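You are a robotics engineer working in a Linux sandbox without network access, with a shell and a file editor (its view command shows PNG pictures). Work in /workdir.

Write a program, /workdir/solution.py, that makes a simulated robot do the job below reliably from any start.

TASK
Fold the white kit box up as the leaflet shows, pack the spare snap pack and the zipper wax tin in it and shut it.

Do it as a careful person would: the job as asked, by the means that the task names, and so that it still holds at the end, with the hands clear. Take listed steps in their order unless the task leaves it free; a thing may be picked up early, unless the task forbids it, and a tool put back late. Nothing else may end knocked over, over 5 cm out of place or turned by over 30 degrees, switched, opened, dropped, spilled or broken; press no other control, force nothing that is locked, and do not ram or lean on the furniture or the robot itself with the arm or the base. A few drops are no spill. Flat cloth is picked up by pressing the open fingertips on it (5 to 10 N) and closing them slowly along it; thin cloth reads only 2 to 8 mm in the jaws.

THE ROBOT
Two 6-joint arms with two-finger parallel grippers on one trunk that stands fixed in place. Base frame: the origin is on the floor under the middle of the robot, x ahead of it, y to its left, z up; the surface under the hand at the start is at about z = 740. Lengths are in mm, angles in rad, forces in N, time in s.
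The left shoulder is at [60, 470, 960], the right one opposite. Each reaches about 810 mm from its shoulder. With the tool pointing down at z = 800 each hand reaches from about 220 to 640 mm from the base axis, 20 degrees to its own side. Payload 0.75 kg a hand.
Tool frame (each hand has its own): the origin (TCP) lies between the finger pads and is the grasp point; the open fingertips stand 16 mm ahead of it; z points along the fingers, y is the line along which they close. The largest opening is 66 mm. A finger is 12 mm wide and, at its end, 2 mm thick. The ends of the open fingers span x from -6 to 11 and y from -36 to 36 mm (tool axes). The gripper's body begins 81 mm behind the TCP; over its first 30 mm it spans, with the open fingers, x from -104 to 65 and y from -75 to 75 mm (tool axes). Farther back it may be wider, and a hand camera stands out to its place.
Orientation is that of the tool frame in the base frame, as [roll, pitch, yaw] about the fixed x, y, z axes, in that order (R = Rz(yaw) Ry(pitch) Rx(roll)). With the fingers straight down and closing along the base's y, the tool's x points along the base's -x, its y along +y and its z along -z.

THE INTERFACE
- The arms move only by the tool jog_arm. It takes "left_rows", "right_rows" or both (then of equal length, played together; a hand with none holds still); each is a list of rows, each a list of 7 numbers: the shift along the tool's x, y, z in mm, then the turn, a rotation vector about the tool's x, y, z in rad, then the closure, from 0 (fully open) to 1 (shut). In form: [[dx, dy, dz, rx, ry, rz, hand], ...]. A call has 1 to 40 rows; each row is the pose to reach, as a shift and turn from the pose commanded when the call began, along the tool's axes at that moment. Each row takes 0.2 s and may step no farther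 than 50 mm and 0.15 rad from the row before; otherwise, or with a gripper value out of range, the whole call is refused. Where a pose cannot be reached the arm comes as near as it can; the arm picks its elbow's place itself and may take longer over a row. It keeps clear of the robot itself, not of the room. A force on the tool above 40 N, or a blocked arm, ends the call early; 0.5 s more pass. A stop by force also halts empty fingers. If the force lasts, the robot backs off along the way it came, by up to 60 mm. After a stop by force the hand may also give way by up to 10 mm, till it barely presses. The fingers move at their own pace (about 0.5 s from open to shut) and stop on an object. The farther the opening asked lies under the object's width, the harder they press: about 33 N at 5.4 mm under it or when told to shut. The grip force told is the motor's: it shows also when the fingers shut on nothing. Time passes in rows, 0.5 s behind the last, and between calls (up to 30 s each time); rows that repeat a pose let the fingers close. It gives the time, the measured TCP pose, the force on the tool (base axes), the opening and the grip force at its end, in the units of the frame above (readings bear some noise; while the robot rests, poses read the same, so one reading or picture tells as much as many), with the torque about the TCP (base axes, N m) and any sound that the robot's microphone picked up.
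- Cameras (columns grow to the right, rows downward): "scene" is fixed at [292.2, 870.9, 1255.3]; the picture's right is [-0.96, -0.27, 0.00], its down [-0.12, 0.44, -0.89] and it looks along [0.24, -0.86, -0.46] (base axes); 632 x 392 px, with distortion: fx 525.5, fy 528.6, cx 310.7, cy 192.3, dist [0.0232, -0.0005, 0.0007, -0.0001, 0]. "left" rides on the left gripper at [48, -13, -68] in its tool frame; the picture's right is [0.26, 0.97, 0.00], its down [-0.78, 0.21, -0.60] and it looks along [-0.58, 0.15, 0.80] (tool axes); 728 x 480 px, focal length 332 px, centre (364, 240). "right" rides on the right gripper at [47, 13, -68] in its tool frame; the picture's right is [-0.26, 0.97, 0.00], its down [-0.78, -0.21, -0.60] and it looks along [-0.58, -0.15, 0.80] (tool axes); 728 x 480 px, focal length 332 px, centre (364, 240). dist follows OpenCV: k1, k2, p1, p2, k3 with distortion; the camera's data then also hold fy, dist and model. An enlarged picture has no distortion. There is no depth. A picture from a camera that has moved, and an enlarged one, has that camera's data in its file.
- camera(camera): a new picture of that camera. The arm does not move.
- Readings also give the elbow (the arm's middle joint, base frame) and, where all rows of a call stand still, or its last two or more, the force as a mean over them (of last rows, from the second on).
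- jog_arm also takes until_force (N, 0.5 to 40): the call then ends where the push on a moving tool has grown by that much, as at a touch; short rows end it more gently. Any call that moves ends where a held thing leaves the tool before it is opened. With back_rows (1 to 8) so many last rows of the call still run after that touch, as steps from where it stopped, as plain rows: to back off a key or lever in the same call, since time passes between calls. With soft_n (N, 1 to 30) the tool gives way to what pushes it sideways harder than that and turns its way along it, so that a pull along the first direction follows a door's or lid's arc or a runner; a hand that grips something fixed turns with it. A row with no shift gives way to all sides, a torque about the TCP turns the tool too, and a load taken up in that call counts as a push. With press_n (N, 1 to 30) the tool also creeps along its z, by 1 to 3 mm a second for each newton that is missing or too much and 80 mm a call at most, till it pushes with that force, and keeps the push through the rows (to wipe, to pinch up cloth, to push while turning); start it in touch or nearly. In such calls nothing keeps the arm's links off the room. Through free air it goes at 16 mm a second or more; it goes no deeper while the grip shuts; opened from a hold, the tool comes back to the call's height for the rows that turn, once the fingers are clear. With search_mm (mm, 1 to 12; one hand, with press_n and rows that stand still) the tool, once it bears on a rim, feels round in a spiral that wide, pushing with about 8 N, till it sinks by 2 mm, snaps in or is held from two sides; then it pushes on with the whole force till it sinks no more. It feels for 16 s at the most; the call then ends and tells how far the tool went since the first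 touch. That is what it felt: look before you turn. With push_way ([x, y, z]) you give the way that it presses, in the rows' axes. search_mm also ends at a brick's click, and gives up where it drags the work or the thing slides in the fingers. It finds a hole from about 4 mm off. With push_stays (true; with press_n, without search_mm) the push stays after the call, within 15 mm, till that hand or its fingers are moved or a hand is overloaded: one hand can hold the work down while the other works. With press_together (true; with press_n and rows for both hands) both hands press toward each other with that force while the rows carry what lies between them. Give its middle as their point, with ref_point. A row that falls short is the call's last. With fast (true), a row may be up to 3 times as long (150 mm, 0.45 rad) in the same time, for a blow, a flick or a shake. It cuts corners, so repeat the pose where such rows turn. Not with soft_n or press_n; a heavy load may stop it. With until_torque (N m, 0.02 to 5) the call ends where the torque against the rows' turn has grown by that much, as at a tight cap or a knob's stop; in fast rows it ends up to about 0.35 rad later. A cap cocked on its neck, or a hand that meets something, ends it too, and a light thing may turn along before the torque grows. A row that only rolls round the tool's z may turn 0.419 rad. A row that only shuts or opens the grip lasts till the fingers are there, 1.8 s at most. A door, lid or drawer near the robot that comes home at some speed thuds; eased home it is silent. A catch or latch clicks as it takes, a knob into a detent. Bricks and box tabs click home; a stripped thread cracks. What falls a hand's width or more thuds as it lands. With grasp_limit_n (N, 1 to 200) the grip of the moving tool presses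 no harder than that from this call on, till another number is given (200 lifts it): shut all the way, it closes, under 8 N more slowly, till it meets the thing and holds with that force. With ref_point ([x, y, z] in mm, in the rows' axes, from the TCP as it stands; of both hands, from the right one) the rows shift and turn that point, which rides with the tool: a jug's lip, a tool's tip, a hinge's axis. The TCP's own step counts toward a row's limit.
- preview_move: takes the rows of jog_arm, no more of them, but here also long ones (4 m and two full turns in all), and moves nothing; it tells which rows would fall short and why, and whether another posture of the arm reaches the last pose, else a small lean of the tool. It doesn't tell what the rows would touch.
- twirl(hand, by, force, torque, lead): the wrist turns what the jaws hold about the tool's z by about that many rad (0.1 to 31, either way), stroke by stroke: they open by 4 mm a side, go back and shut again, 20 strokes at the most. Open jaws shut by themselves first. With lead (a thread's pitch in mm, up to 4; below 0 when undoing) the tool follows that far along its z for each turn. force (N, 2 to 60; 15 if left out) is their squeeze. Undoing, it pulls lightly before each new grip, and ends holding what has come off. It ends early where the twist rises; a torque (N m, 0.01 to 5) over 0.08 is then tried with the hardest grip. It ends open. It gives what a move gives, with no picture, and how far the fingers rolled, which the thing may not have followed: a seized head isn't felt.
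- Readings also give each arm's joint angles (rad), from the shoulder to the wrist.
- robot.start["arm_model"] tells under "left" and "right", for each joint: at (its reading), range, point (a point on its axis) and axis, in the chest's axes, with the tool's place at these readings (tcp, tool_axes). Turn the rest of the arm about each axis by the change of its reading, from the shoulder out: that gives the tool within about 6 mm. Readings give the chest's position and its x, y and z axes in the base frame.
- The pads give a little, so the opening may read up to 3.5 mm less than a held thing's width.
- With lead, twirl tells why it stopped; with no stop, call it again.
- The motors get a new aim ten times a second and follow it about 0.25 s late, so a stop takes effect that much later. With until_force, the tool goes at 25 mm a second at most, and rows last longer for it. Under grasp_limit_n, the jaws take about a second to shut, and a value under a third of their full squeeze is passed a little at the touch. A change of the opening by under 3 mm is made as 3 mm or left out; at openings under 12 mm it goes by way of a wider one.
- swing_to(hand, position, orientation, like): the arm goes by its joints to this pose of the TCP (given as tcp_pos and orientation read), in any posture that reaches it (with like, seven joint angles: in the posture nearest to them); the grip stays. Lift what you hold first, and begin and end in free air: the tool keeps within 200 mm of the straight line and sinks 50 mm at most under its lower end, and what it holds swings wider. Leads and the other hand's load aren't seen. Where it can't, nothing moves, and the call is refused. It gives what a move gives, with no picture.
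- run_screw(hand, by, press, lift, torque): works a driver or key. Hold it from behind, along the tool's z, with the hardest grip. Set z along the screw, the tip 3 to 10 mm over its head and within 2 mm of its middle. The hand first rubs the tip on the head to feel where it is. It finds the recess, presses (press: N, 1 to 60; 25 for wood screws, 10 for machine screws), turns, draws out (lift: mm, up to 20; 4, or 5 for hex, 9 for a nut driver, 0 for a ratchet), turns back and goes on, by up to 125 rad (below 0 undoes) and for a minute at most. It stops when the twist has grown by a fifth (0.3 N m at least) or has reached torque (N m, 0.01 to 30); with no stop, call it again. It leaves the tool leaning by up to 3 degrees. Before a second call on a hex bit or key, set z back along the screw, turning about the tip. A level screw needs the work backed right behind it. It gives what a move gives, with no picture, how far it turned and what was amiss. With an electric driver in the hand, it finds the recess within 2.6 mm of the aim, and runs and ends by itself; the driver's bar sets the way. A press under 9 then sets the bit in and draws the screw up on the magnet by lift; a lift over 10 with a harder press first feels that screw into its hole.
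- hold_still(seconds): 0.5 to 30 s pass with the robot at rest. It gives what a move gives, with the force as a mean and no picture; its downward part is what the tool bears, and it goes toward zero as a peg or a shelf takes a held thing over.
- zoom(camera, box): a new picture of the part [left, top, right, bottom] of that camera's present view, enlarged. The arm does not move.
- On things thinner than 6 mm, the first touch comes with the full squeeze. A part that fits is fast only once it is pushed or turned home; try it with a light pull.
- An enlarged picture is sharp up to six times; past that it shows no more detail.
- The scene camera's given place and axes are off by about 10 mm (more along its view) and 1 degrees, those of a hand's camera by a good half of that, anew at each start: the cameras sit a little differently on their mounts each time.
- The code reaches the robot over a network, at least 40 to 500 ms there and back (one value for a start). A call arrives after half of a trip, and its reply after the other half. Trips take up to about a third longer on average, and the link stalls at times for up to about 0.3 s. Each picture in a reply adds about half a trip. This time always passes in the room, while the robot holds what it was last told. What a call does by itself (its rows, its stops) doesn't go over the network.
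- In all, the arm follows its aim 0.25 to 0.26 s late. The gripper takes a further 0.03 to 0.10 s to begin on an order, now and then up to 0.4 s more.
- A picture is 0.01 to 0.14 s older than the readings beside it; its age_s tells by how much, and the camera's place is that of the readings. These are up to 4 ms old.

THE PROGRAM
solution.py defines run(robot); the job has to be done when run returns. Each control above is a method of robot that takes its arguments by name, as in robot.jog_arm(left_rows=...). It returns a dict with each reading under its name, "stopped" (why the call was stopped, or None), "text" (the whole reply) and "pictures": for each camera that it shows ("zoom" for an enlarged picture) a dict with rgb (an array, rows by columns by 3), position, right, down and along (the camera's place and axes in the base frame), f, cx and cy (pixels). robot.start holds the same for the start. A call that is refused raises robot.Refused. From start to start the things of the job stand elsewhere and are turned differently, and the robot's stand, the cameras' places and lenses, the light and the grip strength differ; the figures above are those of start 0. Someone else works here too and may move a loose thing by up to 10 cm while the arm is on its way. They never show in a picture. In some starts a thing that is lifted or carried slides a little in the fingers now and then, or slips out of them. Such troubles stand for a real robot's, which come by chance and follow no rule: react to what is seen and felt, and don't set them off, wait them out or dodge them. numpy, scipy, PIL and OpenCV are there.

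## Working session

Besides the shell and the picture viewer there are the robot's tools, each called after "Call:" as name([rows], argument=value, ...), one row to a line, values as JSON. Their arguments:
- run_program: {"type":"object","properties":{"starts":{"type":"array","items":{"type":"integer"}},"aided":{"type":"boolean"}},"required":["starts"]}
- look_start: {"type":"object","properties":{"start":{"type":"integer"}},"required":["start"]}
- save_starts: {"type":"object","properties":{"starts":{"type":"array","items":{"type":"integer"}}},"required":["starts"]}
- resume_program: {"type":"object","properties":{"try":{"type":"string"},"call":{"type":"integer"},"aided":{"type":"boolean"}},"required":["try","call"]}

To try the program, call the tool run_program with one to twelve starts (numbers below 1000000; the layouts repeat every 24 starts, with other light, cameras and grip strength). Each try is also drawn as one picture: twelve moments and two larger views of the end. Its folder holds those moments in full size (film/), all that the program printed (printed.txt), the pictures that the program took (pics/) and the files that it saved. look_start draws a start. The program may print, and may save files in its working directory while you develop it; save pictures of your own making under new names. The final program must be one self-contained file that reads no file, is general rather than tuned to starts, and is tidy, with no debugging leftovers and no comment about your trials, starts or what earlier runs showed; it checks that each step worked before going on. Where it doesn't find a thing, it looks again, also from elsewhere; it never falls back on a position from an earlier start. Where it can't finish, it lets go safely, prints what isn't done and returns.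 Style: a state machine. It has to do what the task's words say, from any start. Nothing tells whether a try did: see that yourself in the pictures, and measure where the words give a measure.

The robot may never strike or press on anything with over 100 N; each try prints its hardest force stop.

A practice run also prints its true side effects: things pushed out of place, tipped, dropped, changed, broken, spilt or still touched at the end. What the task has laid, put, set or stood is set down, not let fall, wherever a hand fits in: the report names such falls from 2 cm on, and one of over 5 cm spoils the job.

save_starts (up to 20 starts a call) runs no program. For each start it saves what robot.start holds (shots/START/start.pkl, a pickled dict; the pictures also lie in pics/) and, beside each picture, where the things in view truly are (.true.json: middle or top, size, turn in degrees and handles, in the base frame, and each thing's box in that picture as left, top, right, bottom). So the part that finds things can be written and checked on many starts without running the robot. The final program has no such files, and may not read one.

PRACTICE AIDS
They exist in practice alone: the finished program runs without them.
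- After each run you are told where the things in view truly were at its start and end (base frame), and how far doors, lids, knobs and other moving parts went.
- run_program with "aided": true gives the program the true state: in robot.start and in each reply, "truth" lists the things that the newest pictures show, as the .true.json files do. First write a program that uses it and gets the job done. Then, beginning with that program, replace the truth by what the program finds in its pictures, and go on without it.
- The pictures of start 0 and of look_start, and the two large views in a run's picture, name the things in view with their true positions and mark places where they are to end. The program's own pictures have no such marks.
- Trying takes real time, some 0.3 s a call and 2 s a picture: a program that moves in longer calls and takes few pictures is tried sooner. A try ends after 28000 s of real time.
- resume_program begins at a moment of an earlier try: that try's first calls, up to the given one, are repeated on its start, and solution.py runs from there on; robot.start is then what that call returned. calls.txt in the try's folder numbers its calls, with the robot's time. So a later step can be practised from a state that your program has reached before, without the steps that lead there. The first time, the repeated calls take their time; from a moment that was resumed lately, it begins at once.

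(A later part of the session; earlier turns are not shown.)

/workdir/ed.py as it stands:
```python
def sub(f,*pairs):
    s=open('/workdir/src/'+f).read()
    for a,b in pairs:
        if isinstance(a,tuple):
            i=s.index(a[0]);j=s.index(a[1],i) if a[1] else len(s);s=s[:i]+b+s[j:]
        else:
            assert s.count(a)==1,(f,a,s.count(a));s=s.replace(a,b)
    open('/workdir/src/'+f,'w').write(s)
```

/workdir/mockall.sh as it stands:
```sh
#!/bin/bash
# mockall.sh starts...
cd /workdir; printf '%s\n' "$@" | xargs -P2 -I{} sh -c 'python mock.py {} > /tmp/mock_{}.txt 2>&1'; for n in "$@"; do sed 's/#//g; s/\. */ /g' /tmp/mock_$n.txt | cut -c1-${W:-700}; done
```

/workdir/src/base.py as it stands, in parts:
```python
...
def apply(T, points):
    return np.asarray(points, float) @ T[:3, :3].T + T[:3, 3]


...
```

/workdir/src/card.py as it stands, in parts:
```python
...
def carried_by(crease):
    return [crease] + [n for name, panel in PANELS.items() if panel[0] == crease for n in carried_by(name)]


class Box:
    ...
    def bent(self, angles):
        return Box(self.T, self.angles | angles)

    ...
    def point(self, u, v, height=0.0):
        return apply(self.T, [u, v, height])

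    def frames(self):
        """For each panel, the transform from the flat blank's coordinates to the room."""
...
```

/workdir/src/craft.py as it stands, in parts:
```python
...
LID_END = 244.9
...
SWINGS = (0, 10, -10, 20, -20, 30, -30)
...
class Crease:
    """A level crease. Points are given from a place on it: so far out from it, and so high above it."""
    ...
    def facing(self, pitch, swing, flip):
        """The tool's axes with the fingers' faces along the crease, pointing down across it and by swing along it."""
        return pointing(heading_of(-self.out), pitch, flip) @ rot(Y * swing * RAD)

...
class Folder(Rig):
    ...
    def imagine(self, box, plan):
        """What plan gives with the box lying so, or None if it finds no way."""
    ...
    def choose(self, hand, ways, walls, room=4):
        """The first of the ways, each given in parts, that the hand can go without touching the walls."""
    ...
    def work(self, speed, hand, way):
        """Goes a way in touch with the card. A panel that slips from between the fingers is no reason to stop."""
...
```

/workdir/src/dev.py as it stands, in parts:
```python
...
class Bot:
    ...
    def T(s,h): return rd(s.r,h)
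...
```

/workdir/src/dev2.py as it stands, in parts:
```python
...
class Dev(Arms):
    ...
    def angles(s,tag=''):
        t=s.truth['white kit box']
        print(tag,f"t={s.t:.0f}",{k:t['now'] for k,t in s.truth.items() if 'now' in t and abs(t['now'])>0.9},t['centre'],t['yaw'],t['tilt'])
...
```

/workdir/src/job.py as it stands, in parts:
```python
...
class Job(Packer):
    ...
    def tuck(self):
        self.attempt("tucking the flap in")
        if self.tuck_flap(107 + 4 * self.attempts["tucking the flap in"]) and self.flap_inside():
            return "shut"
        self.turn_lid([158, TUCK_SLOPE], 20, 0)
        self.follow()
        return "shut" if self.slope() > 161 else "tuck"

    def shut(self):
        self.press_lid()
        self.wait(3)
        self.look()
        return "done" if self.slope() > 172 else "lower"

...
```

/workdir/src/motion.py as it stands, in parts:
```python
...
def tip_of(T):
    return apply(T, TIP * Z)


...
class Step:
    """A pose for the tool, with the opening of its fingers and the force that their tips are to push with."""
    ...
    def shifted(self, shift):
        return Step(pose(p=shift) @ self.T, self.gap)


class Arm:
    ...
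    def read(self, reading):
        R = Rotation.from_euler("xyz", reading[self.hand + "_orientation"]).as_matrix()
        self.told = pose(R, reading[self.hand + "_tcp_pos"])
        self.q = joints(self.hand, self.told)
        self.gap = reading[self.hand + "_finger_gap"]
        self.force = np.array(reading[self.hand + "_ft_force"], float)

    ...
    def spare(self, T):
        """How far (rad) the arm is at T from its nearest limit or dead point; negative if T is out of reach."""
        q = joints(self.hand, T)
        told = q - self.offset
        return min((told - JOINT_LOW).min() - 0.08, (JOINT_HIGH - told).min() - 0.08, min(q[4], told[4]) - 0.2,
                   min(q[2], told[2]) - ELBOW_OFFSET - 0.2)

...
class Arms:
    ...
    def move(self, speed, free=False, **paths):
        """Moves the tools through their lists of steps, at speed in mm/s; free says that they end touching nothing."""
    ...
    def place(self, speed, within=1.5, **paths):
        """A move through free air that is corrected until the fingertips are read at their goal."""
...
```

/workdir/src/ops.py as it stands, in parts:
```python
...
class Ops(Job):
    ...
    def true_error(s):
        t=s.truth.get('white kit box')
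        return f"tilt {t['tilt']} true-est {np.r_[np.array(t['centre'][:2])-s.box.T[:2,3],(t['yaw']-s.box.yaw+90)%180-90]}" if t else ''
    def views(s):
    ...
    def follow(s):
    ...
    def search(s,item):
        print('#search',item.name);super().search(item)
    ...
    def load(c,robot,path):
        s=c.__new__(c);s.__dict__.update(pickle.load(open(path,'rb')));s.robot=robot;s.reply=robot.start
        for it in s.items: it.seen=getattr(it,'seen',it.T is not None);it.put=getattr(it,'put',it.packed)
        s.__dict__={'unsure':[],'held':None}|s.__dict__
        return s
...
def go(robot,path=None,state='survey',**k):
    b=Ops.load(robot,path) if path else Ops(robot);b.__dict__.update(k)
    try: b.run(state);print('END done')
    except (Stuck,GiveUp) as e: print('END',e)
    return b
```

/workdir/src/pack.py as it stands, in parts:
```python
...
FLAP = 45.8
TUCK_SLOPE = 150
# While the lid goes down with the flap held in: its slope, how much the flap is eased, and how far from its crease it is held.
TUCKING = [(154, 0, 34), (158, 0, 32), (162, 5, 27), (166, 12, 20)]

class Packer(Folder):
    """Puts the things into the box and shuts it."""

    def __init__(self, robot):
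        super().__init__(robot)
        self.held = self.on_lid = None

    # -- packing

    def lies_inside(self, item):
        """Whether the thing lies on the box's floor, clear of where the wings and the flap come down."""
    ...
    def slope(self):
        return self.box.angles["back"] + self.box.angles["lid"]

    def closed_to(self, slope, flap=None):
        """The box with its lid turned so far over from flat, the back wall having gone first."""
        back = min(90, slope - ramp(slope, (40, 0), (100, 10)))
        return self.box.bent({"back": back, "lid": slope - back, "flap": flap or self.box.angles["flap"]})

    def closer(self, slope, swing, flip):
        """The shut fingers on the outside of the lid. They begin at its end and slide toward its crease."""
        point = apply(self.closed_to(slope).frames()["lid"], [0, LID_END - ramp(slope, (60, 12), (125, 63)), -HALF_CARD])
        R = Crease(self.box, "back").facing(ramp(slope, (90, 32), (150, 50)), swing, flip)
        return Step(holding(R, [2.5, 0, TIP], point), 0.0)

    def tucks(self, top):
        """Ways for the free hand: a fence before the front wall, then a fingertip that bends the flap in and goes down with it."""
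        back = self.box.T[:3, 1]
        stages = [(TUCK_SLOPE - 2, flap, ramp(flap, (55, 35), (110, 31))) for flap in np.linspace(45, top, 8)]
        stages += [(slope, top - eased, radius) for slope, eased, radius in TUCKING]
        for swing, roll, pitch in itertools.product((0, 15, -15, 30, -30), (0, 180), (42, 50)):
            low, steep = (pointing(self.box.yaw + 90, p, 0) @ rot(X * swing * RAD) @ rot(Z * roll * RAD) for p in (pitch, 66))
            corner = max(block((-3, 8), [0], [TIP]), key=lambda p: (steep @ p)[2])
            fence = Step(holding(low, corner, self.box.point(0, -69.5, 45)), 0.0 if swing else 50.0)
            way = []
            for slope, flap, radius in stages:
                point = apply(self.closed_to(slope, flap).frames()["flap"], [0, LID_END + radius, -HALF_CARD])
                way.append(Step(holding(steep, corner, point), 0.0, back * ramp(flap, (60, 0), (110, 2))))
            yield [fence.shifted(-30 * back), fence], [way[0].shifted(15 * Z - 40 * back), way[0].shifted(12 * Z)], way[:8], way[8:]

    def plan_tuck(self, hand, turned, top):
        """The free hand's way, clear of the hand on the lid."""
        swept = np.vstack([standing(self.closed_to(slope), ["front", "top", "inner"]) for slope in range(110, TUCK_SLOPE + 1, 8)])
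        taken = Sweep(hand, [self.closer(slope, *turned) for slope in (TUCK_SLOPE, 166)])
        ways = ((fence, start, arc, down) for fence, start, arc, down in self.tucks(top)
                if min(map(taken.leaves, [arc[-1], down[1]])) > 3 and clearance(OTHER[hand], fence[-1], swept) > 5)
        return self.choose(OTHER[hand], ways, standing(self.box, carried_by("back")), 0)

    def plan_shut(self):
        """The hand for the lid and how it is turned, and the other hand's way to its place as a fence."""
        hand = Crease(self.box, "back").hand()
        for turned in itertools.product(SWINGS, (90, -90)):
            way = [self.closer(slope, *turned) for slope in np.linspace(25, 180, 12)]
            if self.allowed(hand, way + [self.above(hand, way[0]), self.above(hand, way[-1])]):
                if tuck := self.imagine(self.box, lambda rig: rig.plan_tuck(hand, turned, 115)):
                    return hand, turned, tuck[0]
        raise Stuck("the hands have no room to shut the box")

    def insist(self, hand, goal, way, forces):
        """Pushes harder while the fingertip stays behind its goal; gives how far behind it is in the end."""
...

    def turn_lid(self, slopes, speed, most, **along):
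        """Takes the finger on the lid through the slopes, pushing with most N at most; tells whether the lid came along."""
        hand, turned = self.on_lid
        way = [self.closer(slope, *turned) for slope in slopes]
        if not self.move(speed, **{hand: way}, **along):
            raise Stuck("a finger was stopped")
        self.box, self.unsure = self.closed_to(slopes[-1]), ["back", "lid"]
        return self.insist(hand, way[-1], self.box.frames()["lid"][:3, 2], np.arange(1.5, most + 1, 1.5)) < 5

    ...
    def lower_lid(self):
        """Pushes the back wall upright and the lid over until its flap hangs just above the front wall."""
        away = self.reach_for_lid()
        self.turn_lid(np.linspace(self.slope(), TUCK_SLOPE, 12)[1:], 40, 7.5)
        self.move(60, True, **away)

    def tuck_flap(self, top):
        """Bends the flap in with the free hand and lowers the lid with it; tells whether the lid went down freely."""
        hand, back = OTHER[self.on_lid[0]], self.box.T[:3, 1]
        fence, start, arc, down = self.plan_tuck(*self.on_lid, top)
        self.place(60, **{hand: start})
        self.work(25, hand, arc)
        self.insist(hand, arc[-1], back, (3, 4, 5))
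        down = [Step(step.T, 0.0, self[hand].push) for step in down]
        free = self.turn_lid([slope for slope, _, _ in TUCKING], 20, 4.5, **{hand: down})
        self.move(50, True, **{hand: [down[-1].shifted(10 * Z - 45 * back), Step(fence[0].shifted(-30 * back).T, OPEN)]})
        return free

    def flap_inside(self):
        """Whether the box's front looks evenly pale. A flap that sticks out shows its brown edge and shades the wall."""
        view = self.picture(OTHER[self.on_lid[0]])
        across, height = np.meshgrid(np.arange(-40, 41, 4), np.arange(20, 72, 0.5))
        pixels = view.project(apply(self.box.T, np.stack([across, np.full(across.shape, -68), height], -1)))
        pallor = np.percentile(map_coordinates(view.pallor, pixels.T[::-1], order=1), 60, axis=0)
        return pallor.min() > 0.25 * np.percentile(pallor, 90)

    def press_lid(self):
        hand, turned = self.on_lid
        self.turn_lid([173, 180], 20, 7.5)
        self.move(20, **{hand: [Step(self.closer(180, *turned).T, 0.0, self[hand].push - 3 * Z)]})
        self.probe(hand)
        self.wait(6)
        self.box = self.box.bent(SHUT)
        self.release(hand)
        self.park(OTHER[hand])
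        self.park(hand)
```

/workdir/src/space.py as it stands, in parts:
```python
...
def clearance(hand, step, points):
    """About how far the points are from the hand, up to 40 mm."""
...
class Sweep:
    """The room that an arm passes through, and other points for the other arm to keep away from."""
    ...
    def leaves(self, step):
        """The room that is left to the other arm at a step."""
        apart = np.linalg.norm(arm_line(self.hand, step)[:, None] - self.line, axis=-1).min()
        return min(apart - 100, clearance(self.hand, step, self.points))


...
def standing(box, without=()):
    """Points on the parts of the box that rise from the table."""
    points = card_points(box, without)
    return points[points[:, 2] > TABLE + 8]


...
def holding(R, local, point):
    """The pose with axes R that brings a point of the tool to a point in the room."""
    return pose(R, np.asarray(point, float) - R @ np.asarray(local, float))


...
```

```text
truly, at the start (base frame, mm): white kit box middle [456.0, 131.0, 741.0], turned 9.0 degrees; spare snap pack middle [547.0, -240.0, 749.0], turned -179.0 degrees; white kit box inside top [456.0, 133.0, 743.0], turned 9.0 degrees; zipper wax tin middle [397.0, -219.0, 749.0], turned 29.0 degrees; white kit box left side middle [343.0, 114.0, 741.0], turned to 0.0 degrees (shut 90.0, open 0.0); white kit box left back ear middle [329.0, 205.0, 741.0], turned to 0.0 degrees (shut 90.0, open 0.0); white kit box left front ear middle [357.0, 22.0, 741.0], turned to -0.0 degrees (shut 90.0, open 0.0); white kit box back wall middle [442.0, 224.0, 741.0], turned to -0.0 degrees (shut 90.0, open 0.0); white kit box front wall middle [470.0, 38.0, 741.0], turned to -0.0 degrees (shut 90.0, open 0.0); white kit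 box left lid wing middle [326.0, 300.0, 741.0], turned to 0.0 degrees (shut 90.0, open 0.0); white kit box wall top middle [475.0, 7.0, 741.0], turned to -0.0 degrees (shut 90.0, open 0.0); white kit box inner wall middle [479.0, -23.0, 741.0], turned to -0.0 degrees (shut 90.0, open 0.0); white kit box lid middle [428.0, 312.0, 741.0], turned to 0.0 degrees (shut 90.0, open 0.0); white kit box right side middle [569.0, 148.0, 741.0], turned to 0.0 degrees (shut 90.0, open 0.0); white kit box right back ear middle [554.0, 240.0, 741.0], turned to 0.0 degrees (shut 90.0, open 0.0); white kit box right front ear middle [583.0, 57.0, 741.0], turned to -0.0 degrees (shut 90.0, open 0.0)
truly, at the end (base frame, mm): white kit box middle [428.0, -89.0, 741.0], turned 9.0 degrees; spare snap pack middle [469.0, -98.0, 752.0], turned -179.0 degrees; white kit box inside top [428.0, -88.0, 743.0], turned 9.0 degrees; zipper wax tin middle [391.0, -105.0, 752.0], turned 41.0 degrees; white kit box wall top middle [438.0, -152.0, 797.0], turned to 88.6 degrees (shut 90.0, open 0.0); white kit box lid flap middle [433.0, -118.0, 813.0], turned to 28.9 degrees (shut 90.0, open 0.0); white kit box front wall middle [439.0, -155.0, 769.0], turned to 89.5 degrees (shut 90.0, open 0.0); white kit box inner wall middle [438.0, -148.0, 770.0], turned to 90.6 degrees (shut 90.0, open 0.0); white kit box lid middle [420.0, -39.0, 797.0], turned to 121.5 degrees (shut 90.0, open 0.0); white kit box left front ear middle [381.0, -161.0, 769.0], turned to 89.6 degrees (shut 90.0, open 0.0); white kit box right lid wing middle [497.0, -36.0, 779.0], turned to 106.1 degrees (shut 90.0, open 0.0); white kit box right side middle [514.0, -75.0, 769.0], turned to 89.1 degrees (shut 90.0, open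 0.0); white kit box right back ear middle [504.0, -42.0, 769.0], turned to 172.0 degrees (shut 90.0, open 0.0); white kit box left lid wing middle [346.0, -60.0, 779.0], turned to 106.1 degrees (shut 90.0, open 0.0); white kit box left side middle [342.0, -103.0, 769.0], turned to 89.1 degrees (shut 90.0, open 0.0); white kit box left back ear middle [341.0, -69.0, 769.0], turned to 172.0 degrees (shut 90.0, open 0.0)
truly, parts that move: white kit box left side turns from 90 (shut) to 0 (open) degrees: 0 at the start, 0 to 151.4 on the way, 89.1 at the end; white kit box left back ear turns from 90 (shut) to 0 (open) degrees: 0 at the start, -46.2 to 172 on the way, 172 at the end; white kit box left front ear turns from 90 (shut) to 0 (open) degrees: -0 at the start, -46.2 to 157.4 on the way, 89.6 at the end; white kit box back wall turns from 90 (shut) to 0 (open) degrees: -0 at the start, -3.9 to 90.6 on the way, 39.1 at the end; white kit box front wall turns from 90 (shut) to 0 (open) degrees: -0 at the start, -0.4 to 90.5 on the way, 89.5 at the end; white kit box left lid wing turns from 90 (shut) to 0 (open) degrees: 0 at the start, 0 to 163.8 on the way, 106.1 at the end; white kit box wall top turns from 90 (shut) to 0 (open) degrees: -0 at the start, -0 to 97.6 on the way, 88.6 at the end; white kit box inner wall turns from 90 (shut) to 0 (open) degrees: -0 at the start, -0 to 100 on the way, 90.6 at the end

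start 33: the program ran to its end; ended at 1004 s after 559 calls; force stops 0; side effects: none; picture: runs/062_start33/film.png
truly, at the start (base frame, mm): white kit box middle [453.0, 70.0, 741.0], turned 13.0 degrees; spare snap pack middle [429.0, -223.0, 749.0], turned -169.0 degrees; white kit box inside top [453.0, 72.0, 743.0], turned 13.0 degrees; zipper wax tin middle [336.0, -224.0, 749.0], turned 113.0 degrees; white kit box left back ear middle [322.0, 136.0, 741.0], turned to 0.0 degrees (shut 90.0, open 0.0); white kit box left side middle [342.0, 45.0, 741.0], turned to 0.0 degrees (shut 90.0, open 0.0); white kit box back wall middle [433.0, 162.0, 741.0], turned to -0.0 degrees (shut 90.0, open 0.0); white kit box left lid wing middle [313.0, 229.0, 741.0], turned to 0.0 degrees (shut 90.0, open 0.0); white kit box inner wall middle [487.0, -82.0, 741.0], turned to -0.0 degrees (shut 90.0, open 0.0); white kit box left front ear middle [362.0, -45.0, 741.0], turned to -0.0 degrees (shut 90.0, open 0.0); white kit box lid middle [414.0, 249.0, 741.0], turned to 0.0 degrees (shut 90.0, open 0.0); white kit box wall top middle [480.0, -52.0, 741.0], turned to -0.0 degrees (shut 90.0, open 0.0); white kit box front wall middle [474.0, -22.0, 741.0], turned to -0.0 degrees (shut 90.0, open 0.0); white kit box right back ear middle [545.0, 185.0, 741.0], turned to 0.0 degrees (shut 90.0, open 0.0); white kit box right side middle [565.0, 95.0, 741.0], turned to 0.0 degrees (shut 90.0, open 0.0); white kit box lid flap middle [395.0, 331.0, 741.0], turned to 0.0 degrees (shut 90.0, open 0.0)
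truly, at the end (base frame, mm): white kit box middle [385.0, -51.0, 741.0], turned 21.0 degrees; white kit box wall top middle [407.0, -110.0, 797.0], turned to 89.7 degrees (shut 90.0, open 0.0); white kit box front wall middle [409.0, -114.0, 769.0], turned to 89.5 degrees (shut 90.0, open 0.0); white kit box inner wall middle [406.0, -107.0, 769.0], turned to 89.6 degrees (shut 90.0, open 0.0); white kit box left side middle [304.0, -82.0, 769.0], turned to 89.8 degrees (shut 90.0, open 0.0); white kit box left lid wing middle [309.0, -74.0, 773.0], turned to 97.6 degrees (shut 90.0, open 0.0); white kit box lid flap middle [405.0, -103.0, 767.0], turned to 84.6 degrees (shut 90.0, open 0.0); white kit box lid middle [383.0, -44.0, 793.0], turned to 95.2 degrees (shut 90.0, open 0.0); white kit box back wall middle [361.0, 12.0, 769.0], turned to 87.9 degrees (shut 90.0, open 0.0); white kit box right back ear middle [416.0, 29.0, 769.0], turned to 89.6 degrees (shut 90.0, open 0.0); white kit box right lid wing middle [459.0, -18.0, 773.0], turned to 92.7 degrees (shut 90.0, open 0.0); white kit box right side middle [466.0, -20.0, 769.0], turned to 89.8 degrees (shut 90.0, open 0.0); kit box leaflet middle [732.0, 269.0, 873.0], turned -89.0 degrees
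truly, parts that move: white kit box left back ear turns from 90 (shut) to 0 (open) degrees: 0 at the start, -44.1 to 157.9 on the way, 89.5 at the end; white kit box left side turns from 90 (shut) to 0 (open) degrees: 0 at the start, 0 to 150.9 on the way, 89.8 at the end; white kit box back wall turns from 90 (shut) to 0 (open) degrees: -0 at the start, -6.4 to 90.5 on the way, 87.9 at the end; white kit box left lid wing turns from 90 (shut) to 0 (open) degrees: 0 at the start, 0 to 167.4 on the way, 97.6 at the end; white kit box inner wall turns from 90 (shut) to 0 (open) degrees: -0 at the start, -0 to 100.6 on the way, 89.6 at the end; white kit box left front ear turns from 90 (shut) to 0 (open) degrees: -0 at the start, -44.1 to 154.6 on the way, 89.6 at the end; white kit box lid turns from 90 (shut) to 0 (open) degrees: 0 at the start, -0.1 to 95.2 on the way, 95.2 at the end; white kit box wall top turns from 90 (shut) to 0 (open) degrees: -0 at the start, -0 to 97.9 on the way, 89.7 at the end
```

```bash
cd /workdir; for n in 40 25 46 35 47 44 37; do d=runs/062_start$n; echo "== $d"; awk '/lowering the lid 1/{p=1} /flap in 2/{p=0} p' $d/log.txt | grep -E 'probe|!|look|inside|In state' | sed -E 's/true-est//; s/err None//; s/look #[0-9]+ t=[0-9]+/LOOK/; s/est:.*//; s/ +/ /g; s/(s|e|w)[-+]+=[0-9]+ //g; s/front=[0-9]+ top=[0-9]+ inner=[0-9]+//; s/gap 0.0//; s/probe//; s/tilt 0//' | cut -c1-110 | head -9; done
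```

```text
== runs/062_start40
   back=90 lid=56 flap=60  [ 4.1 -5.3 -0.7]  F [-5.5 6.5 4. ] err [2.3 0.2 5.5]
   back=90 lid=56 flap=60  [ 4.1 -5.3 -0.7]  F [-4.3 6.9 3.8] err [ 2.2 -0.2 4.4]
   back=90 lid=60 flap=60  [ 4.1 -5.3 0.3]  F [ 2.3 -0.4 4.7] err [ 0.2 -0. -0.2]
   back=86 lid=73 flap=88  [2.1 3.7 0.3]  F [ -4.8 -15.1 2.1] err [0.5 3.1 2.5]
   back=91 lid=67 flap=94  [2.1 6.7 0.3]  F [-10.3 17.3 16.2] err [ 4. -3. 15.9]
   back=91 lid=67 flap=94  [2.1 6.7 0.3]  F [-1.9 7.2 18.2] err [ 4. -3.1 15.8]
   back=90 lid=68 flap=92  [2.1 6.7 0.3]  F [-1.7 4.5 20.2] err [ 3.7 -2.1 15.8]
   back=90 lid=68 flap=93  [2.1 6.7 0.3]  F [-0.6 3.4 19.4] err [ 3.7 -2.2 15.8]
   back=86 lid=69 flap=62  [2.1 6.7 0.3]  F [ 5.1 -7.2 -4.3] err [0.8 1. 3.5]
== runs/062_start25
   back=90 lid=58 flap=59  [-6.1 -7.8 -1. ]  F [-4.9 6.1 3.8] err [-2. -0.9 0.7]
   back=86 lid=72 flap=89  [-11.1 3.2 -0. ]  F [-3.4 -8.5 1.8] err [-3.4 7.8 2.3]
   back=91 lid=68 flap=92  [-10.1 3.2 -0. ]  F [-8.7 13.4 13.7] err [-0.1 -2.9 14.3]
   back=91 lid=67 flap=92  [-10.1 3.2 -0. ]  F [-10.3 12. 15.5] err [ 0.8 -4.2 14.4]
   back=89 lid=69 flap=90  [-10.1 3.2 -0. ]  F [ 1. 0.9 20. ] err [ 0.6 -3.2 14.2]
   back=89 lid=70 flap=89  [-10.1 3.2 -0. ]  F [-3.4 4.4 20.5] err [ 0.4 -2.7 14. ]
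   back=87 lid=68 flap=61  [-10.1 3.2 -0. ]  F [ 4.8 -6.9 -3.1] err [-2.8 0.7 0.9]
LOOK  back=87 lid=67 flap=61 
== runs/062_start46
   back=90 lid=59 flap=60  [ 4.3 -0.3 -0.3]  F [-5.5 7.9 3.5] err [ 1.1 -0.3 -1.6]
   back=85 lid=71 flap=90  [ 0.3 9.7 -1.3]  F [-1.6 -7.6 2. ] err [-3. 7.7 2.4]
   back=89 lid=80 flap=62  [-6.7 21.7 -2.3]  F [-5.7 6.3 3.5] err [-0.3 -0.5 -2.2]
 flap inside False  back=90 lid=80 flap=62 w+=97
   back=88 lid=70 flap=62  [-6.7 21.7 -2.3]  F [ 5.8 -8.1 -3.5] err [ 1.3 0.3 -0.1]
LOOK  back=88 lid=70 flap=62 
== runs/062_start35
   back=90 lid=57 flap=59  [-0.7 -7.9 -1.1]  F [-5.4 6.7 4.7] err [-1.3 0.6 -1.2]
   back=86 lid=73 flap=78  [-8.7 11.1 -2.1]  F [-4. -8.7 1.3] err [-6.3 10.2 3.1]
   back=90 lid=82 flap=59  [-12.7 19.1 -3.1]  F [-4.2 5.5 4.1] err [-1.2 0.2 -1.2]
 flap inside False  back=90 lid=81 flap=58 w+=94
   back=86 lid=74 flap=56  [-12.7 19.1 -3.1]  F [ 4.6 -6.7 -4.2] err [-2.5 2.8 -1.9]
LOOK  back=86 lid=74 flap=56 
== runs/062_start47
   back=90 lid=57 flap=57  [-4. -6.8 -1. ]  F [-4.6 7. 4. ] err [-0.8 0.6 -0.3]
   back=85 lid=71 flap=90  [-8. 3.2 -1. ]  F [ -4.6 -10.4 2. ] err [-2.1 6.1 3.7]
   back=91 lid=68 flap=89  [-9. 6.2 -1. ]  F [-8.7 16.7 16.7] err [ 1. -2.1 12.6]
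   back=90 lid=68 flap=89  [-9. 5.2 -1. ]  F [-0.9 5.9 18.8] err [ 1.2 -2.3 12.5]
   back=90 lid=68 flap=88  [-8. 5.2 -1. ]  F [-0.9 3.1 18.4] err [ 1.1 -2. 12.5]
   back=90 lid=69 flap=88  [-8. 5.2 -1. ]  F [-4.7 12. 17.2] err [ 0.9 -1.7 12.4]
   back=88 lid=69 flap=48  [-11. 8.2 -1. ]  F [ 5.1 -6. -4.9] err [-2.5 1.7 -2.1]
LOOK  back=87 lid=69 flap=48 
   back=90 lid=85 flap=38  [-1.8 -2.2 0.1]  F [-3.9 7.6 9.8] err [ 1.9 -1.9 4.9]
== runs/062_start44
   back=90 lid=55 flap=57  [-0.6 -1.1 -0.4]  F [-6.3 7. 3.5] err [-0.7 1. 1.3]
   back=84 lid=66 flap=125  [-0.6 -1.1 -0.4]  F [-4.1 -7.9 1.5] err [-2.5 9.1 3.1]
   back=90 lid=71 flap=116  [-1.6 0.9 -0.4]  F [-6.9 8.4 8. ] err [-0.1 -1.4 6. ]
   back=88 lid=74 flap=114  [-1.6 0.9 -0.4]  F [-7. 7.1 8.7] err [-0.4 -0.8 4.4]
   back=88 lid=75 flap=114  [-1.6 0.9 -0.4]  F [0.2 3.1 8.9] err [-0.4 -0.3 3.6]
   back=86 lid=78 flap=112  [-1.6 0.9 -0.4]  F [-4.5 5.8 10.5] err [-0.6 0.6 1.5]
 flap inside True  back=87 lid=85 flap=92 w+=93
   back=88 lid=92 flap=88  [-2.6 3.9 -1.4]  F [-6.5 5.3 4.5] err [-0.7 1.2 0.8]
   back=88 lid=95 flap=85  [-3.6 4.9 -1.4]  F [0.6 1.3 4.5] 
== runs/062_start37
   back=90 lid=54 flap=61  [-2.7 -1.7 -0.1]  F [-5.4 7.3 4.4] err [0.7 0.7 2.1]
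   back=90 lid=56 flap=130  [-2.7 -1.7 -0.1]  F [ -6.1 -12.7 3.1] err [-5.4 5.6 2.1]
   back=88 lid=72 flap=116  [-3.7 1.3 -0.1]  F [-4.7 7.2 7.3] err [0.9 1.1 5.9]
   back=88 lid=72 flap=116  [-3.7 1.3 -0.1]  F [-1.6 2.9 6.5] err [0.9 0.9 5.7]
   back=87 lid=74 flap=115  [-3.7 1.3 -0.1]  F [-2.9 7.1 9.9] err [0.9 1.1 4.7]
   back=86 lid=76 flap=114  [-3.7 1.3 -0.1]  F [-5.8 10.1 11.2] err [0.6 1.6 2.9]
 flap inside True  back=87 lid=84 flap=93 w+=96
   back=89 lid=88 flap=92  [-6.7 3.3 -0.1]  F [-4.2 6.4 4.2] err [-1.4 0. 2.9]
   back=89 lid=91 flap=89  [-6.7 3.3 -0.1]  F [-4.5 6.7 3.4] err [-1.7 0.3 -0.2]
```

```bash
cd /workdir; grep -n "FINGER_OUTLINE =" -A2 src/sight.py; for n in 40 25 46 35 47; do d=runs/062_start$n; echo "== $d"; awk '/lowering the lid 1/{p=1} p' $d/log.txt | grep -E '^look' | head -2| sed -E 's/(s|e|w)[-+]+=[0-9]+ //g; s/front=[0-9]+ top=[0-9]+ inner=[0-9]+//'; done; W=2500 python brief.py runs/062_start42 | tail -c 900; for n in 35 40 25 46 47 44 36 37 33 42; do awk '/rolling the front wall 1/{p=1} /state wings|state lock|wall 2/{p=0} p' runs/062_start$n/log.txt | grep -E 'probe|!' | sed -E 's/tilt.*gap//; s/F \[.*//; s/ +/ /g; s/(s|e|w)[-+]+=[0-9]+ //g; s/probe front=90//;s/top=/t/;s/inner=/i/' | tr '\n' ';'; echo; done
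```

```text
10:FINGER_OUTLINE = np.array([[16.2, 9.2, -14], [8.15, 2, 16], [8.15, 0, 16], [-1.25, -0.2, 16], [-12.4, 3, -14]])
11-
12-
== runs/062_start40
look #547 t=1012  back=86 lid=69 flap=62 est: back=86 lid=67 fit 0.65 moved [-1.6  8.5  0.1] tilt 0 true-est [ 3.7 -1.8  0.2]
look #561 t=1032  back=86 lid=74 flap=49 est: back=88 lid=73 flap=95 fit 0.74 moved [-9.3 24.1 -2.4] tilt 0 true-est [4.  0.1 0.6]
== runs/062_start25
look #543 t=962  back=87 lid=67 flap=61 est: back=86 lid=68 fit 0.88 moved [-3.8 10.1  0.6] tilt 0 true-est [-6.3 -6.9 -0.6]
look #556 t=983  back=87 lid=72 flap=58 est: back=88 lid=71 flap=95 fit 0.79 moved [-9.6 25.8 -1.6] tilt 0 true-est [-7.7 -9.7 -0.9]
== runs/062_start46
look #565 t=1119  back=88 lid=70 flap=62 est: back=80 lid=78 flap=95 fit 0.58 moved [-9.  14.9 -2.4] tilt 0 true-est [2.3 6.8 0.1]
look #579 t=1143  back=87 lid=72 flap=61 est: back=83 lid=77 flap=95 fit 0.61 moved [-8.3 20.4 -3.7] tilt 0 true-est [ 2.6  6.4 -0.2]
== runs/062_start35
look #534 t=1002  back=86 lid=74 flap=56 est: back=86 lid=74 flap=95 fit 0.65 moved [-10.6  21.4  -2.8] tilt 0 true-est [-2.  -2.2 -0.2]
look #547 t=1024  back=86 lid=73 flap=53 est: back=87 lid=73 flap=95 fit 0.67 moved [-7.5 17.3 -0.7] tilt 0 true-est [-2.6 -1.6 -0.5]
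== runs/062_start47
look #592 t=1109  back=87 lid=69 flap=48 est: back=86 lid=79 flap=95 fit 0.53 moved [-9.2  9.4 -1.1] tilt 0 true-est [-1.8 -1.2  0.1]
look #613 t=1144  back=52 lid=55 flap=20 est: back=51 lid=40 flap=60 fit 0.49 moved [-0.3  5.8  0.2] tilt 0 true-est [-4.5 -4.  -1.1]
start42 | findingbox@0 | side-1@37 SLIDE fit0.12 s-=87 e--=-15 e-+=-15 | side1@84 CARRY s+=87 e+-=-14 e++=-14 | ear-11@126 e-+=92 | ear-1-1@152 e--=95 | ear11@180 e++=92 | ear1-1@206 e+-=94 | front@232 CARRY front=46 | rollingfro@270 !stopped in row 33 (right hand): the he !click, click'] front=90 top=80 inner=99 | lockingtab@302 top=89 inner=90 | wing-1@317 CARRY w-=96 | wing1@359 w+=99 | flap@385 CARRY flap=55 | back@428 back=40 | zipperwaxt@454 | drawingspa@480 FETCH | drawingspa#2@497 FETCH <pack: the spare snap pack is out of reach.> | gettingoni@497 | drawingspa#3@505 FETCH <pack: the spare snap pack is out of reach.> | gettingoni#2@505 | drawingspa#4@513 FETCH <pack: the spare snap pack is out of reach.> | gettingoni#3@513 | drawingspa#5@521 FETCH <pack: the spare snap pack is out of reach.> | gettingoni#4@521 | drawingspa#6@529 END drawing the spare snap pack nearer did not work
  t78 i89 16.5 ; ! 296 ['heard: click, click'];  t80 i100 8.4 ;
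  t74 i96 15.3 ; ! 299 ['heard: click, click'];  t81 i100 8.5 ;
  t78 i88 17.3 ; ! 299 ['heard: click, click'];  t80 i101 8.6 ;
  t72 i98 14.6 ; ! 321 ['heard: click, click'];  t80 i100 8.5 ;
 probe front=89 t96 i65 20.8 ;  t84 i80 18.7 ;  t72 i100 14.0 ; ! 346 ['heard: click, click'];  t80 i100 8.6 ;
 probe front=89 t86 i78 18.3 ;  t70 i103 12.6 ; ! 288 ['heard: click, click'];  t80 i101 8.6 ;
  t74 i95 flap=1 15.5 ; ! 286 ['heard: click, click'];  t80 i100 flap=1 8.5 ;
 probe front=89 t88 i75 20.4 ;  t69 i105 12.6 ; ! 310 ['heard: click, click'];  t80 i101 8.9 ;
  t77 i90 16.5 ; ! 293 ['heard: click, click'];  t80 i101 8.4 ;
 ! 283 ['stopped in row 33 (right hand): the held thing left the tool; the commanded pose is now the measured one']; probe front=89 t72 i100 back=4 12.1 ;  t78 i102 back=3 8.6 ; ! 290 ['heard: click, click'];  t80 i100 back=1 8.4 ;
```

```bash
cd /workdir; python - <<'EOF'
import cv2,glob,numpy as np,os
d='runs/062_start25'
fs=sorted(glob.glob(d+'/pics/*.png'));print(len(fs));print([os.path.basename(f) for f in fs[-75:-45]])
EOF
grep -n "state lower\|state tuck" runs/062_start{25,35,40,46,47}/log.txt runs/061_start42/log.txt | awk -F: '!s[$1]++{print $1,$3}'
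```

```text
185
['425_right.png', '428_zoom.png', '439_scene.png', '440_zoom.png', '441_left.png', '442_right.png', '445_zoom.png', '458_scene.png', '466_scene.png', '467_zoom.png', '468_left.png', '469_right.png', '472_zoom.png', '485_scene.png', '493_scene.png', '494_zoom.png', '495_left.png', '496_right.png', '499_zoom.png', '501_right.png', '504_scene.png', '510_zoom.png', '513_scene.png', '518_scene.png', '519_zoom.png', '520_left.png', '521_right.png', '524_zoom.png', '528_right.png', '533_scene.png']
runs/062_start25/log.txt #== state lower call 515
runs/062_start35/log.txt #== state lower call 508
runs/062_start40/log.txt #== state lower call 512
runs/062_start46/log.txt #== state lower call 539
runs/062_start47/log.txt #== state lower call 561
runs/061_start42/log.txt #== state lower call 511
```

```bash
cd /workdir; for d in runs/06[12]_*; do grep -q "lowering the lid 1" $d/log.txt || continue; echo "$d $(awk '/lowering the lid 1/{print L; p=1} /^look/{L=$0} p&&/probe/{print; exit}' $d/log.txt | grep -o 'true-est \[[^]]*\]' | tr '\n' ' ') $(grep -B12 'lowering the lid 1' $d/log.txt | grep -c zzz) $(awk '/back 1 call/{p=1} p&&/#carry/{print $2,$3,$4,$5} /lowering the lid 1/{exit}' $d/log.txt | tr '\n' ' ')"; done; grep -n "drawing the spare" -A9 runs/062_start42/log.txt | head -14 | cut -c1-200;  grep -n "drawing the spare" -A7 runs/061_start42/log.txt | head -20 | cut -c1-200
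```

```text
runs/061_start28 true-est [ 0.1  0.5 -0.3] true-est [ 1.1 -0.5 -0.3]  0 
runs/061_start32 true-est [1.1 1.4 0.3] true-est [1.1 0.4 0.3]  0 
runs/061_start34 true-est [ 4.5 -2.7 -0.3] true-est [ 4.5 -1.7 -0.3]  0 
runs/061_start42 true-est [-1.5 -1.1 -0.2] true-est [-2.5  2.9 -0.2]  0 
runs/061_start44 true-est [-1.4 -1.3 -0.2] true-est [-1.4 -0.3 -0.2]  0 
runs/061_start45 true-est [ 2.3 -3.8 -0.1] true-est [ 1.3 -3.8 -0.1]  0 
runs/062_start25 true-est [-6.1 -8.8 -1. ] true-est [-6.1 -7.8 -1. ]  0 
runs/062_start33 true-est [-0.9  2.7  1. ] true-est [ 1.1 -1.3  1. ]  0 
runs/062_start35 true-est [-1.7 -3.9 -0.1] true-est [-0.7 -7.9 -1.1]  0 
runs/062_start36 true-est [5.8 4.7 1.3] true-est [6.8 4.7 2.3]  0 
runs/062_start37 true-est [-3.7  2.3 -0.1] true-est [-2.7 -1.7 -0.1]  0 
runs/062_start40 true-est [ 3.1 -0.3  0.3] true-est [ 4.1 -5.3 -0.7]  0 
runs/062_start44 true-est [-0.6 -0.1 -0.4] true-est [-0.6 -1.1 -0.4]  0 
runs/062_start46 true-est [ 4.3 -0.3 -0.3] true-est [ 4.3 -0.3 -0.3]  0 
runs/062_start47 true-est [-5.  -4.8 -1. ] true-est [-4.  -6.8 -1. ]  0 
135:#-- drawing the spare snap pack nearer 1 call 480
136-#fetch spare snap pack
137-    confirm 158 0.49 [ 2.  -1.4  0.6]
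138-    aim True [-0.7  0.1 -1. ]
139-  ~ 488 spare snap pack [661.0, -192.0, 749.0] -> [623.0, -111.0, 749.0] tilt 0
140-look #497 t=1102 front=90 top=89 inner=90 back=40 flap=53 w-=96 w+=99 est:  fit 0.75 moved [0.5 0.4 0. ] tilt 0 true-est [-2.9 -0.5  0.1]
141-    items [-3.  4.] [-4. -1.]
142-#== state pack call 497
143:#-- drawing the spare snap pack nearer 2 call 497
144-#fetch spare snap pack
145-In state pack: the spare snap pack is out of reach.
146-#-- getting on in state pack 1 call 497
147-look #505 t=1110 front=90 top=89 inner=90 back=40 flap=53 w-=96 w+=99 est:  fit 0.76 moved [-1.4 -0.3 -0.1] tilt 0 true-est [-1.5 -0.2  0.2]
148-    items [-3.  4.] [-2. -2.]
133:#-- drawing the spare snap pack nearer 1 call 469
134-#fetch spare snap pack
135-    confirm 160 0.53 [ 1.9 -0.2  0.6]
136-    aim True [-0.5  2.1 -0.7]
137-  ~ 479 spare snap pack [660.0, -192.0, 749.0] -> [527.0, -258.0, 749.0] tilt 0
138-look #486 t=1079 front=90 top=81 inner=98 back=39 flap=57 w-=97 w+=97 est:  fit 0.75 moved [ 0.8 -0.   0.1] tilt 0 true-est [-2.3  0.   0. ]
139-    items [2. 1.] [-3. -1.]
140-#== state pack call 486
```

```bash
cd /workdir; cat > e.py <<'EOF'
from ed import sub
sub('pack.py',
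(('# While the lid goes down','\n\nclass Packer'),''),
(('    def tucks(self, top):','    def plan_shut'),'''    def tucks(self, top):
        """Ways for the free hand: a fence before the front wall, then the upright back of a finger pushes the flap's edge in."""
        crease, back = Crease(self.box, "front"), self.box.T[:3, 1]
        box = self.box if abs(self.slope() - TUCK_SLOPE) < 8 else self.closed_to(TUCK_SLOPE)
        first = np.clip(box.angles["flap"], 50, 70) - 12
        edges = [apply(box.bent({"flap": flap}).frames()["flap"], [0, LID_END + FLAP, -HALF_CARD])
                 for flap in np.linspace(first, top + TUCK_SLOPE - box.angles["back"] - box.angles["lid"], 8)]
        points = [edge - min(below, edge[2] - TABLE - 64) * Z for edge, below in zip(edges, np.linspace(7, 12, 8))]
        for swing, flip, pitch in itertools.product(SWINGS, (90, -90), (45, 55)):
            low, steep = (crease.facing(p, swing, flip) for p in (pitch, 72))
            corner = [2.5, math.copysign(2, steep[:, 1] @ back), TIP]
            fence = Step(holding(low, corner, self.box.point(0, -69, 45)), 0.0)
            arc = [Step(holding(steep, corner, point), 0.0) for point in points]
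            yield [fence.shifted(-30 * back), fence], [arc[0].shifted(-25 * back)], arc

    def plan_tuck(self, hand, turned, top):
        """The free hand's way, clear of the hand on the lid."""
        swept = np.vstack([standing(self.closed_to(slope), ["front", "top", "inner"]) for slope in range(110, TUCK_SLOPE + 1, 8)])
        taken = Sweep(hand, [self.closer(slope, *turned) for slope in (TUCK_SLOPE, 166)])
        ways = ((fence, start, arc) for fence, start, arc in self.tucks(top)
                if taken.leaves(arc[-1]) > 6 and clearance(OTHER[hand], fence[-1], swept) > 5)
        return self.choose(OTHER[hand], ways, standing(self.box, carried_by("back")), 0)

'''),
('rig.plan_tuck(hand, turned, 115)','rig.plan_tuck(hand, turned, 112)'),
('def turn_lid(self, slopes, speed, most, **along):','def turn_lid(self, slope, speed, most):'),
('"""Takes the finger on the lid through the slopes, pushing','"""Takes the finger on the lid to a slope, pushing'),
(('        way = [self.closer(slope, *turned) for slope in slopes]','        return self.insist'),'''        way = [self.closer(s, *turned) for s in np.linspace(self.slope(), slope, 2 + round(abs(slope - self.slope()) / 10))[1:]]
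        self.work(speed, hand, way)
        self.box, self.unsure = self.closed_to(slope), ["back", "lid"]
'''),
('self.turn_lid(np.linspace(self.slope(), TUCK_SLOPE, 12)[1:], 40, 7.5)','self.turn_lid(TUCK_SLOPE, 40, 7.5)'),
('self.turn_lid([173, 180], 20, 7.5)','self.turn_lid(180, 20, 7.5)'),
(('        fence, start, arc, down = self.plan_tuck','        return free'),'''        fence, start, arc = self.plan_tuck(*self.on_lid, top)
        self.place(60, **{hand: start})
        self.work(25, hand, arc)
        self.insist(hand, arc[-1], back, (0.7, 1.4, 2.1))
        free = self.turn_lid(166, 20, 4.5)
        self.move(50, True, **{hand: [arc[-1].shifted(10 * Z - 45 * back), Step(fence[0].shifted(-30 * back).T, OPEN)]})
'''),
)
sub('job.py',
(('        if self.tuck_flap(107','    def shut'),'''        self.follow()
        if self.tuck_flap(106 + 3 * self.attempts["tucking the flap in"]) and self.flap_inside():
            return "shut"
        self.turn_lid(TUCK_SLOPE - 4, 20, 0)
        return "tuck"

'''))
EOF
python e.py; W=2000 ./mockall.sh 1 11 16 22 | grep -o "WARN[^]]*\]\|END.*\|In state[^.]*\|carry[^]]*\] [-0-9]* \(fetch\|END\)" | cut -c1-110
cat > t29.py <<'EOF'
import sys;sys.path.insert(0,'src')
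from ops import *
import glob,re
class R: start={}
for d in sorted(glob.glob('runs/06[12]_*')):
    m=re.search(r'state lower call (\d+)',open(d+'/log.txt').read())
    if not m: continue
    s=Ops.load(R,f'{d}/state_{m[1]}.pkl')
    r=s.imagine(s.box,lambda g:g.plan_shut())
    if r:
        f,st,arc=s.plan_tuck(r[0],r[1],109)
        x=f'{r[0]} {r[1]} pusher z {(s.box.T[:3,:3].T@arc[-1].T[:3,2]).round(2).tolist()} spare {s[OTHER[r[0]]].spare(arc[-1].T):.2f} room {Sweep(r[0],[s.closer(166,*r[1])]).leaves(arc[-1]):.0f} end {apply(inv(s.box.T),tip_of(arc[-1].T))}'
    print(d,m[1],s.box.T[:2,3],round(s.box.yaw),x if r else None)
EOF
python t29.py
```

```text
carry [379 2 -50 ] 20 END
carry [382 7 -50 ] 21 END
carry [380 2 -50 ] 20 END
carry [381 2 -50 ] 20 END
runs/061_start28 544 [388.9 -64.5] 21 left (0, -90) pusher z [-0.0, 0.31, -0.95] spare 0.52 room 23 end [  2.5 -52.1  63.4]
runs/061_start32 541 [388.9 -61.4] 22 left (10, -90) pusher z [-0.0, 0.31, -0.95] spare 0.51 room 18 end [  2.5 -52.1  63.4]
runs/061_start34 517 [433.5 -62.3] 20 left (0, -90) pusher z [-0.0, 0.31, -0.95] spare 0.41 room 23 end [  2.5 -52.1  63.4]
runs/061_start42 511 [436.5 -61.9] 21 left (0, -90) pusher z [0.0, 0.31, -0.95] spare 0.39 room 23 end [  2.5 -52.1  63.4]
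runs/061_start44 537 [438.4 -64.7] 21 left (0, -90) pusher z [0.0, 0.31, -0.95] spare 0.40 room 23 end [  2.5 -52.1  63.4]
runs/061_start45 507 [437.7 -61.2] 21 left (0, -90) pusher z [-0.0, 0.31, -0.95] spare 0.40 room 23 end [  2.5 -52.1  63.4]
runs/062_start25 515 [394.1 -61.2] 22 left (0, -90) pusher z [0.0, 0.31, -0.95] spare 0.50 room 23 end [  2.5 -52.1  63.4]
runs/062_start33 520 [390.9 -62.7] 21 left (0, -90) pusher z [-0.0, 0.31, -0.95] spare 0.52 room 23 end [  2.5 -52.1  63.4]
runs/062_start35 508 [393.7 -60.1] 22 left (10, -90) pusher z [0.0, 0.31, -0.95] spare 0.49 room 18 end [  2.5 -52.1  63.4]
runs/062_start36 498 [380.2 -61.7] 19 left (0, -90) pusher z [-0.0, 0.31, -0.95] spare 0.55 room 23 end [  2.5 -52.1  63.4]
runs/062_start37 519 [394.7 -62.3] 21 left (0, -90) pusher z [-0.0, 0.31, -0.95] spare 0.50 room 23 end [  2.5 -52.1  63.4]
runs/062_start40 512 [380.9 -66.7] 21 left (10, -90) pusher z [0.0, 0.31, -0.95] spare 0.55 room 18 end [  2.5 -52.1  63.4]
runs/062_start44 512 [432.6 -59.9] 20 left (0, -90) pusher z [-0.0, 0.31, -0.95] spare 0.41 room 23 end [  2.5 -52.1  63.4]
runs/062_start46 539 [390.7 -63.7] 22 left (10, -90) pusher z [0.0, 0.31, -0.95] spare 0.51 room 18 end [  2.5 -52.1  63.4]
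runs/062_start47 561 [392.  -65.2] 20 left (0, -90) pusher z [0.0, 0.31, -0.95] spare 0.53 room 23 end [  2.5 -52.1  63.4]
```

```bash
cd /workdir; cat >> src/ops.py <<'EOF'
def auto(robot,cands,**k):
    """cands: (run,call,state); picks the one whose arms match the start"""
    def d(c):
        a=pickle.load(open(f'/workdir/runs/{c[0]}/state_{c[1]}.pkl','rb'))
        return abs(a['t']-robot.start['time_s'])
    c=min(cands,key=d);print('resume',c,d(c));return go(robot,f'/workdir/runs/{c[0]}/state_{c[1]}.pkl',c[2],**k)
EOF
cat > solution.py <<'EOF'
import sys; sys.path.insert(0,'/workdir/src')
from ops import *
def run(robot):
    auto(robot,[('062_start25',515,'lower'),('062_start35',508,'lower'),('061_start42',511,'lower'),('062_start40',512,'lower')],cap=600)
EOF
cat > tk.sh <<'EOF'
#!/bin/bash
for d in "$@"; do echo "== $d"; awk '/lowering the lid 1/{p=1} p' $d/log.txt | grep -E 'probe|!|look|inside|In state|END|#--' | sed -E 's/true-est//; s/err None//; s/look #[0-9]+ t=[0-9]+/LOOK/; s/ +/ /g; s/(s|e|w)[-+]+=[0-9]+ //g; s/front=[0-9]+ top=[0-9]+ inner=[0-9]+//; s/gap 0.0//; s/probe//; s/tilt 0//; s/F \[[^]]*\]//; s/back=/b/g; s/lid=/l/g; s/flap=/f/g' | cut -c1-110 | head -${N:-16}; done
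EOF
chmod +x tk.sh
```

```text
(no output)
```

Call:
resume_program(try="062_start25", call=515, aided=true)

```text
start 25: the program ran to its end; ended at 989 s after 45 calls; force stops 0; side effects: none; picture: runs/063_start25/film.png
truly, at the start (base frame, mm): white kit box middle [422.0, -42.0, 741.0], turned -14.0 degrees; spare snap pack middle [433.0, -338.0, 749.0], turned -40.0 degrees; white kit box inside top [422.0, -40.0, 743.0], turned -14.0 degrees; zipper wax tin middle [318.0, -262.0, 749.0], turned 31.0 degrees; white kit box left side middle [311.0, -14.0, 741.0], turned to 0.0 degrees (shut 90.0, open 0.0); white kit box left back ear middle [333.0, 76.0, 741.0], turned to 0.0 degrees (shut 90.0, open 0.0); white kit box back wall middle [444.0, 50.0, 741.0], turned to -0.0 degrees (shut 90.0, open 0.0); white kit box left front ear middle [288.0, -104.0, 741.0], turned to -0.0 degrees (shut 90.0, open 0.0); white kit box left lid wing middle [368.0, 164.0, 741.0], turned to 0.0 degrees (shut 90.0, open 0.0); white kit box front wall middle [399.0, -133.0, 741.0], turned to -0.0 degrees (shut 90.0, open 0.0); white kit box lid middle [466.0, 136.0, 741.0], turned to 0.0 degrees (shut 90.0, open 0.0); white kit box wall top middle [391.0, -163.0, 741.0], turned to -0.0 degrees (shut 90.0, open 0.0); white kit box right side middle [532.0, -69.0, 741.0], turned to 0.0 degrees (shut 90.0, open 0.0); white kit box right back ear middle [555.0, 20.0, 741.0], turned to 0.0 degrees (shut 90.0, open 0.0); white kit box inner wall middle [384.0, -193.0, 741.0], turned to -0.0 degrees (shut 90.0, open 0.0); white kit box right lid wing middle [566.0, 114.0, 741.0], turned to 0.0 degrees (shut 90.0, open 0.0)
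truly, at the end (base frame, mm): white kit box middle [384.0, -63.0, 741.0], turned 21.0 degrees; white kit box wall top middle [406.0, -122.0, 797.0], turned to 90.3 degrees (shut 90.0, open 0.0); white kit box front wall middle [407.0, -126.0, 769.0], turned to 89.5 degrees (shut 90.0, open 0.0); white kit box left side middle [303.0, -94.0, 769.0], turned to 90.3 degrees (shut 90.0, open 0.0); white kit box left lid wing middle [307.0, -86.0, 773.0], turned to 96.6 degrees (shut 90.0, open 0.0); white kit box inner wall middle [405.0, -119.0, 769.0], turned to 89.0 degrees (shut 90.0, open 0.0); white kit box lid flap middle [403.0, -115.0, 767.0], turned to 84.6 degrees (shut 90.0, open 0.0); white kit box lid middle [381.0, -56.0, 793.0], turned to 95.2 degrees (shut 90.0, open 0.0); white kit box back wall middle [360.0, 0.0, 769.0], turned to 87.9 degrees (shut 90.0, open 0.0); white kit box right side middle [465.0, -32.0, 769.0], turned to 89.8 degrees (shut 90.0, open 0.0); kit box leaflet middle [706.0, 169.0, 873.0], turned -85.0 degrees; blue window panel middle [385.0, 565.0, 753.0], turned -90.0 degrees
truly, parts that move: white kit box left side turns from 90 (shut) to 0 (open) degrees: 0 at the start, 0 to 153.8 on the way, 90.3 at the end; white kit box left back ear turns from 90 (shut) to 0 (open) degrees: 0 at the start, -54.7 to 159.1 on the way, 89.5 at the end; white kit box back wall turns from 90 (shut) to 0 (open) degrees: -0 at the start, -2.7 to 90.6 on the way, 87.9 at the end; white kit box left front ear turns from 90 (shut) to 0 (open) degrees: -0 at the start, -54.8 to 157.3 on the way, 89.6 at the end; white kit box left lid wing turns from 90 (shut) to 0 (open) degrees: 0 at the start, 0 to 165.7 on the way, 96.6 at the end; white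 kit box front wall turns from 90 (shut) to 0 (open) degrees: -0 at the start, -0.5 to 90.4 on the way, 89.5 at the end; white kit box lid turns from 90 (shut) to 0 (open) degrees: 0 at the start, -0.2 to 95.2 on the way, 95.2 at the end; white kit box wall top turns from 90 (shut) to 0 (open) degrees: -0 at the start, -0 to 98 on the way, 90.3 at the end
```

```bash
cd /workdir; ./tk.sh runs/063_start25
```

```text
== runs/063_start25
#-- lowering the lid 1 call 515
   b90 l59 f59  [-7.1 -7.8 -1. ]   err [ 1.2 -1. 1.3]
#-- tucking the flap in 1 call 527
LOOK  b90 l59 f59 est: b89 l61 fit 0.84 moved [ 0.5 -1. -0.4]  [-7.6 -6.7 -0.6]
   b90 l61 f105  [-6.6 -5.7 0.4]   err [ 0.6 -2.8 -1.2]
   b90 l61 f110  [-6.6 -5.7 0.4]   err [-1. 1.3 -0.9]
   b91 l63 f110  [ -1.6 -11.7 -0.6]   err [ 4.1 -2.5 13.2]
   b90 l65 f108  [ -1.6 -11.7 -0.6]   err [ 4.3 -2.3 11.9]
   b86 l74 f105  [ -2.6 -11.7 -0.6]   err [ 3.4 -0.6 6.8]
   b87 l83 f97  [-6.6 -5.7 -1.6]   err [ 0.3 3. -1.8]
 flap inside True  b88 l90 f90 w+=97
   b88 l93 f87  [-9.6 -2.7 -0.6]   err [ 1.8 0.7 -0.7]
   b88 l95 f84  [-10.6 -0.7 -0.6]   
LOOK  b88 l95 f85 est: b90 l94 fit 0.79 moved [-5.1 6. -0.2]  [-5.5 -6.8 -0.5]
END done
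```

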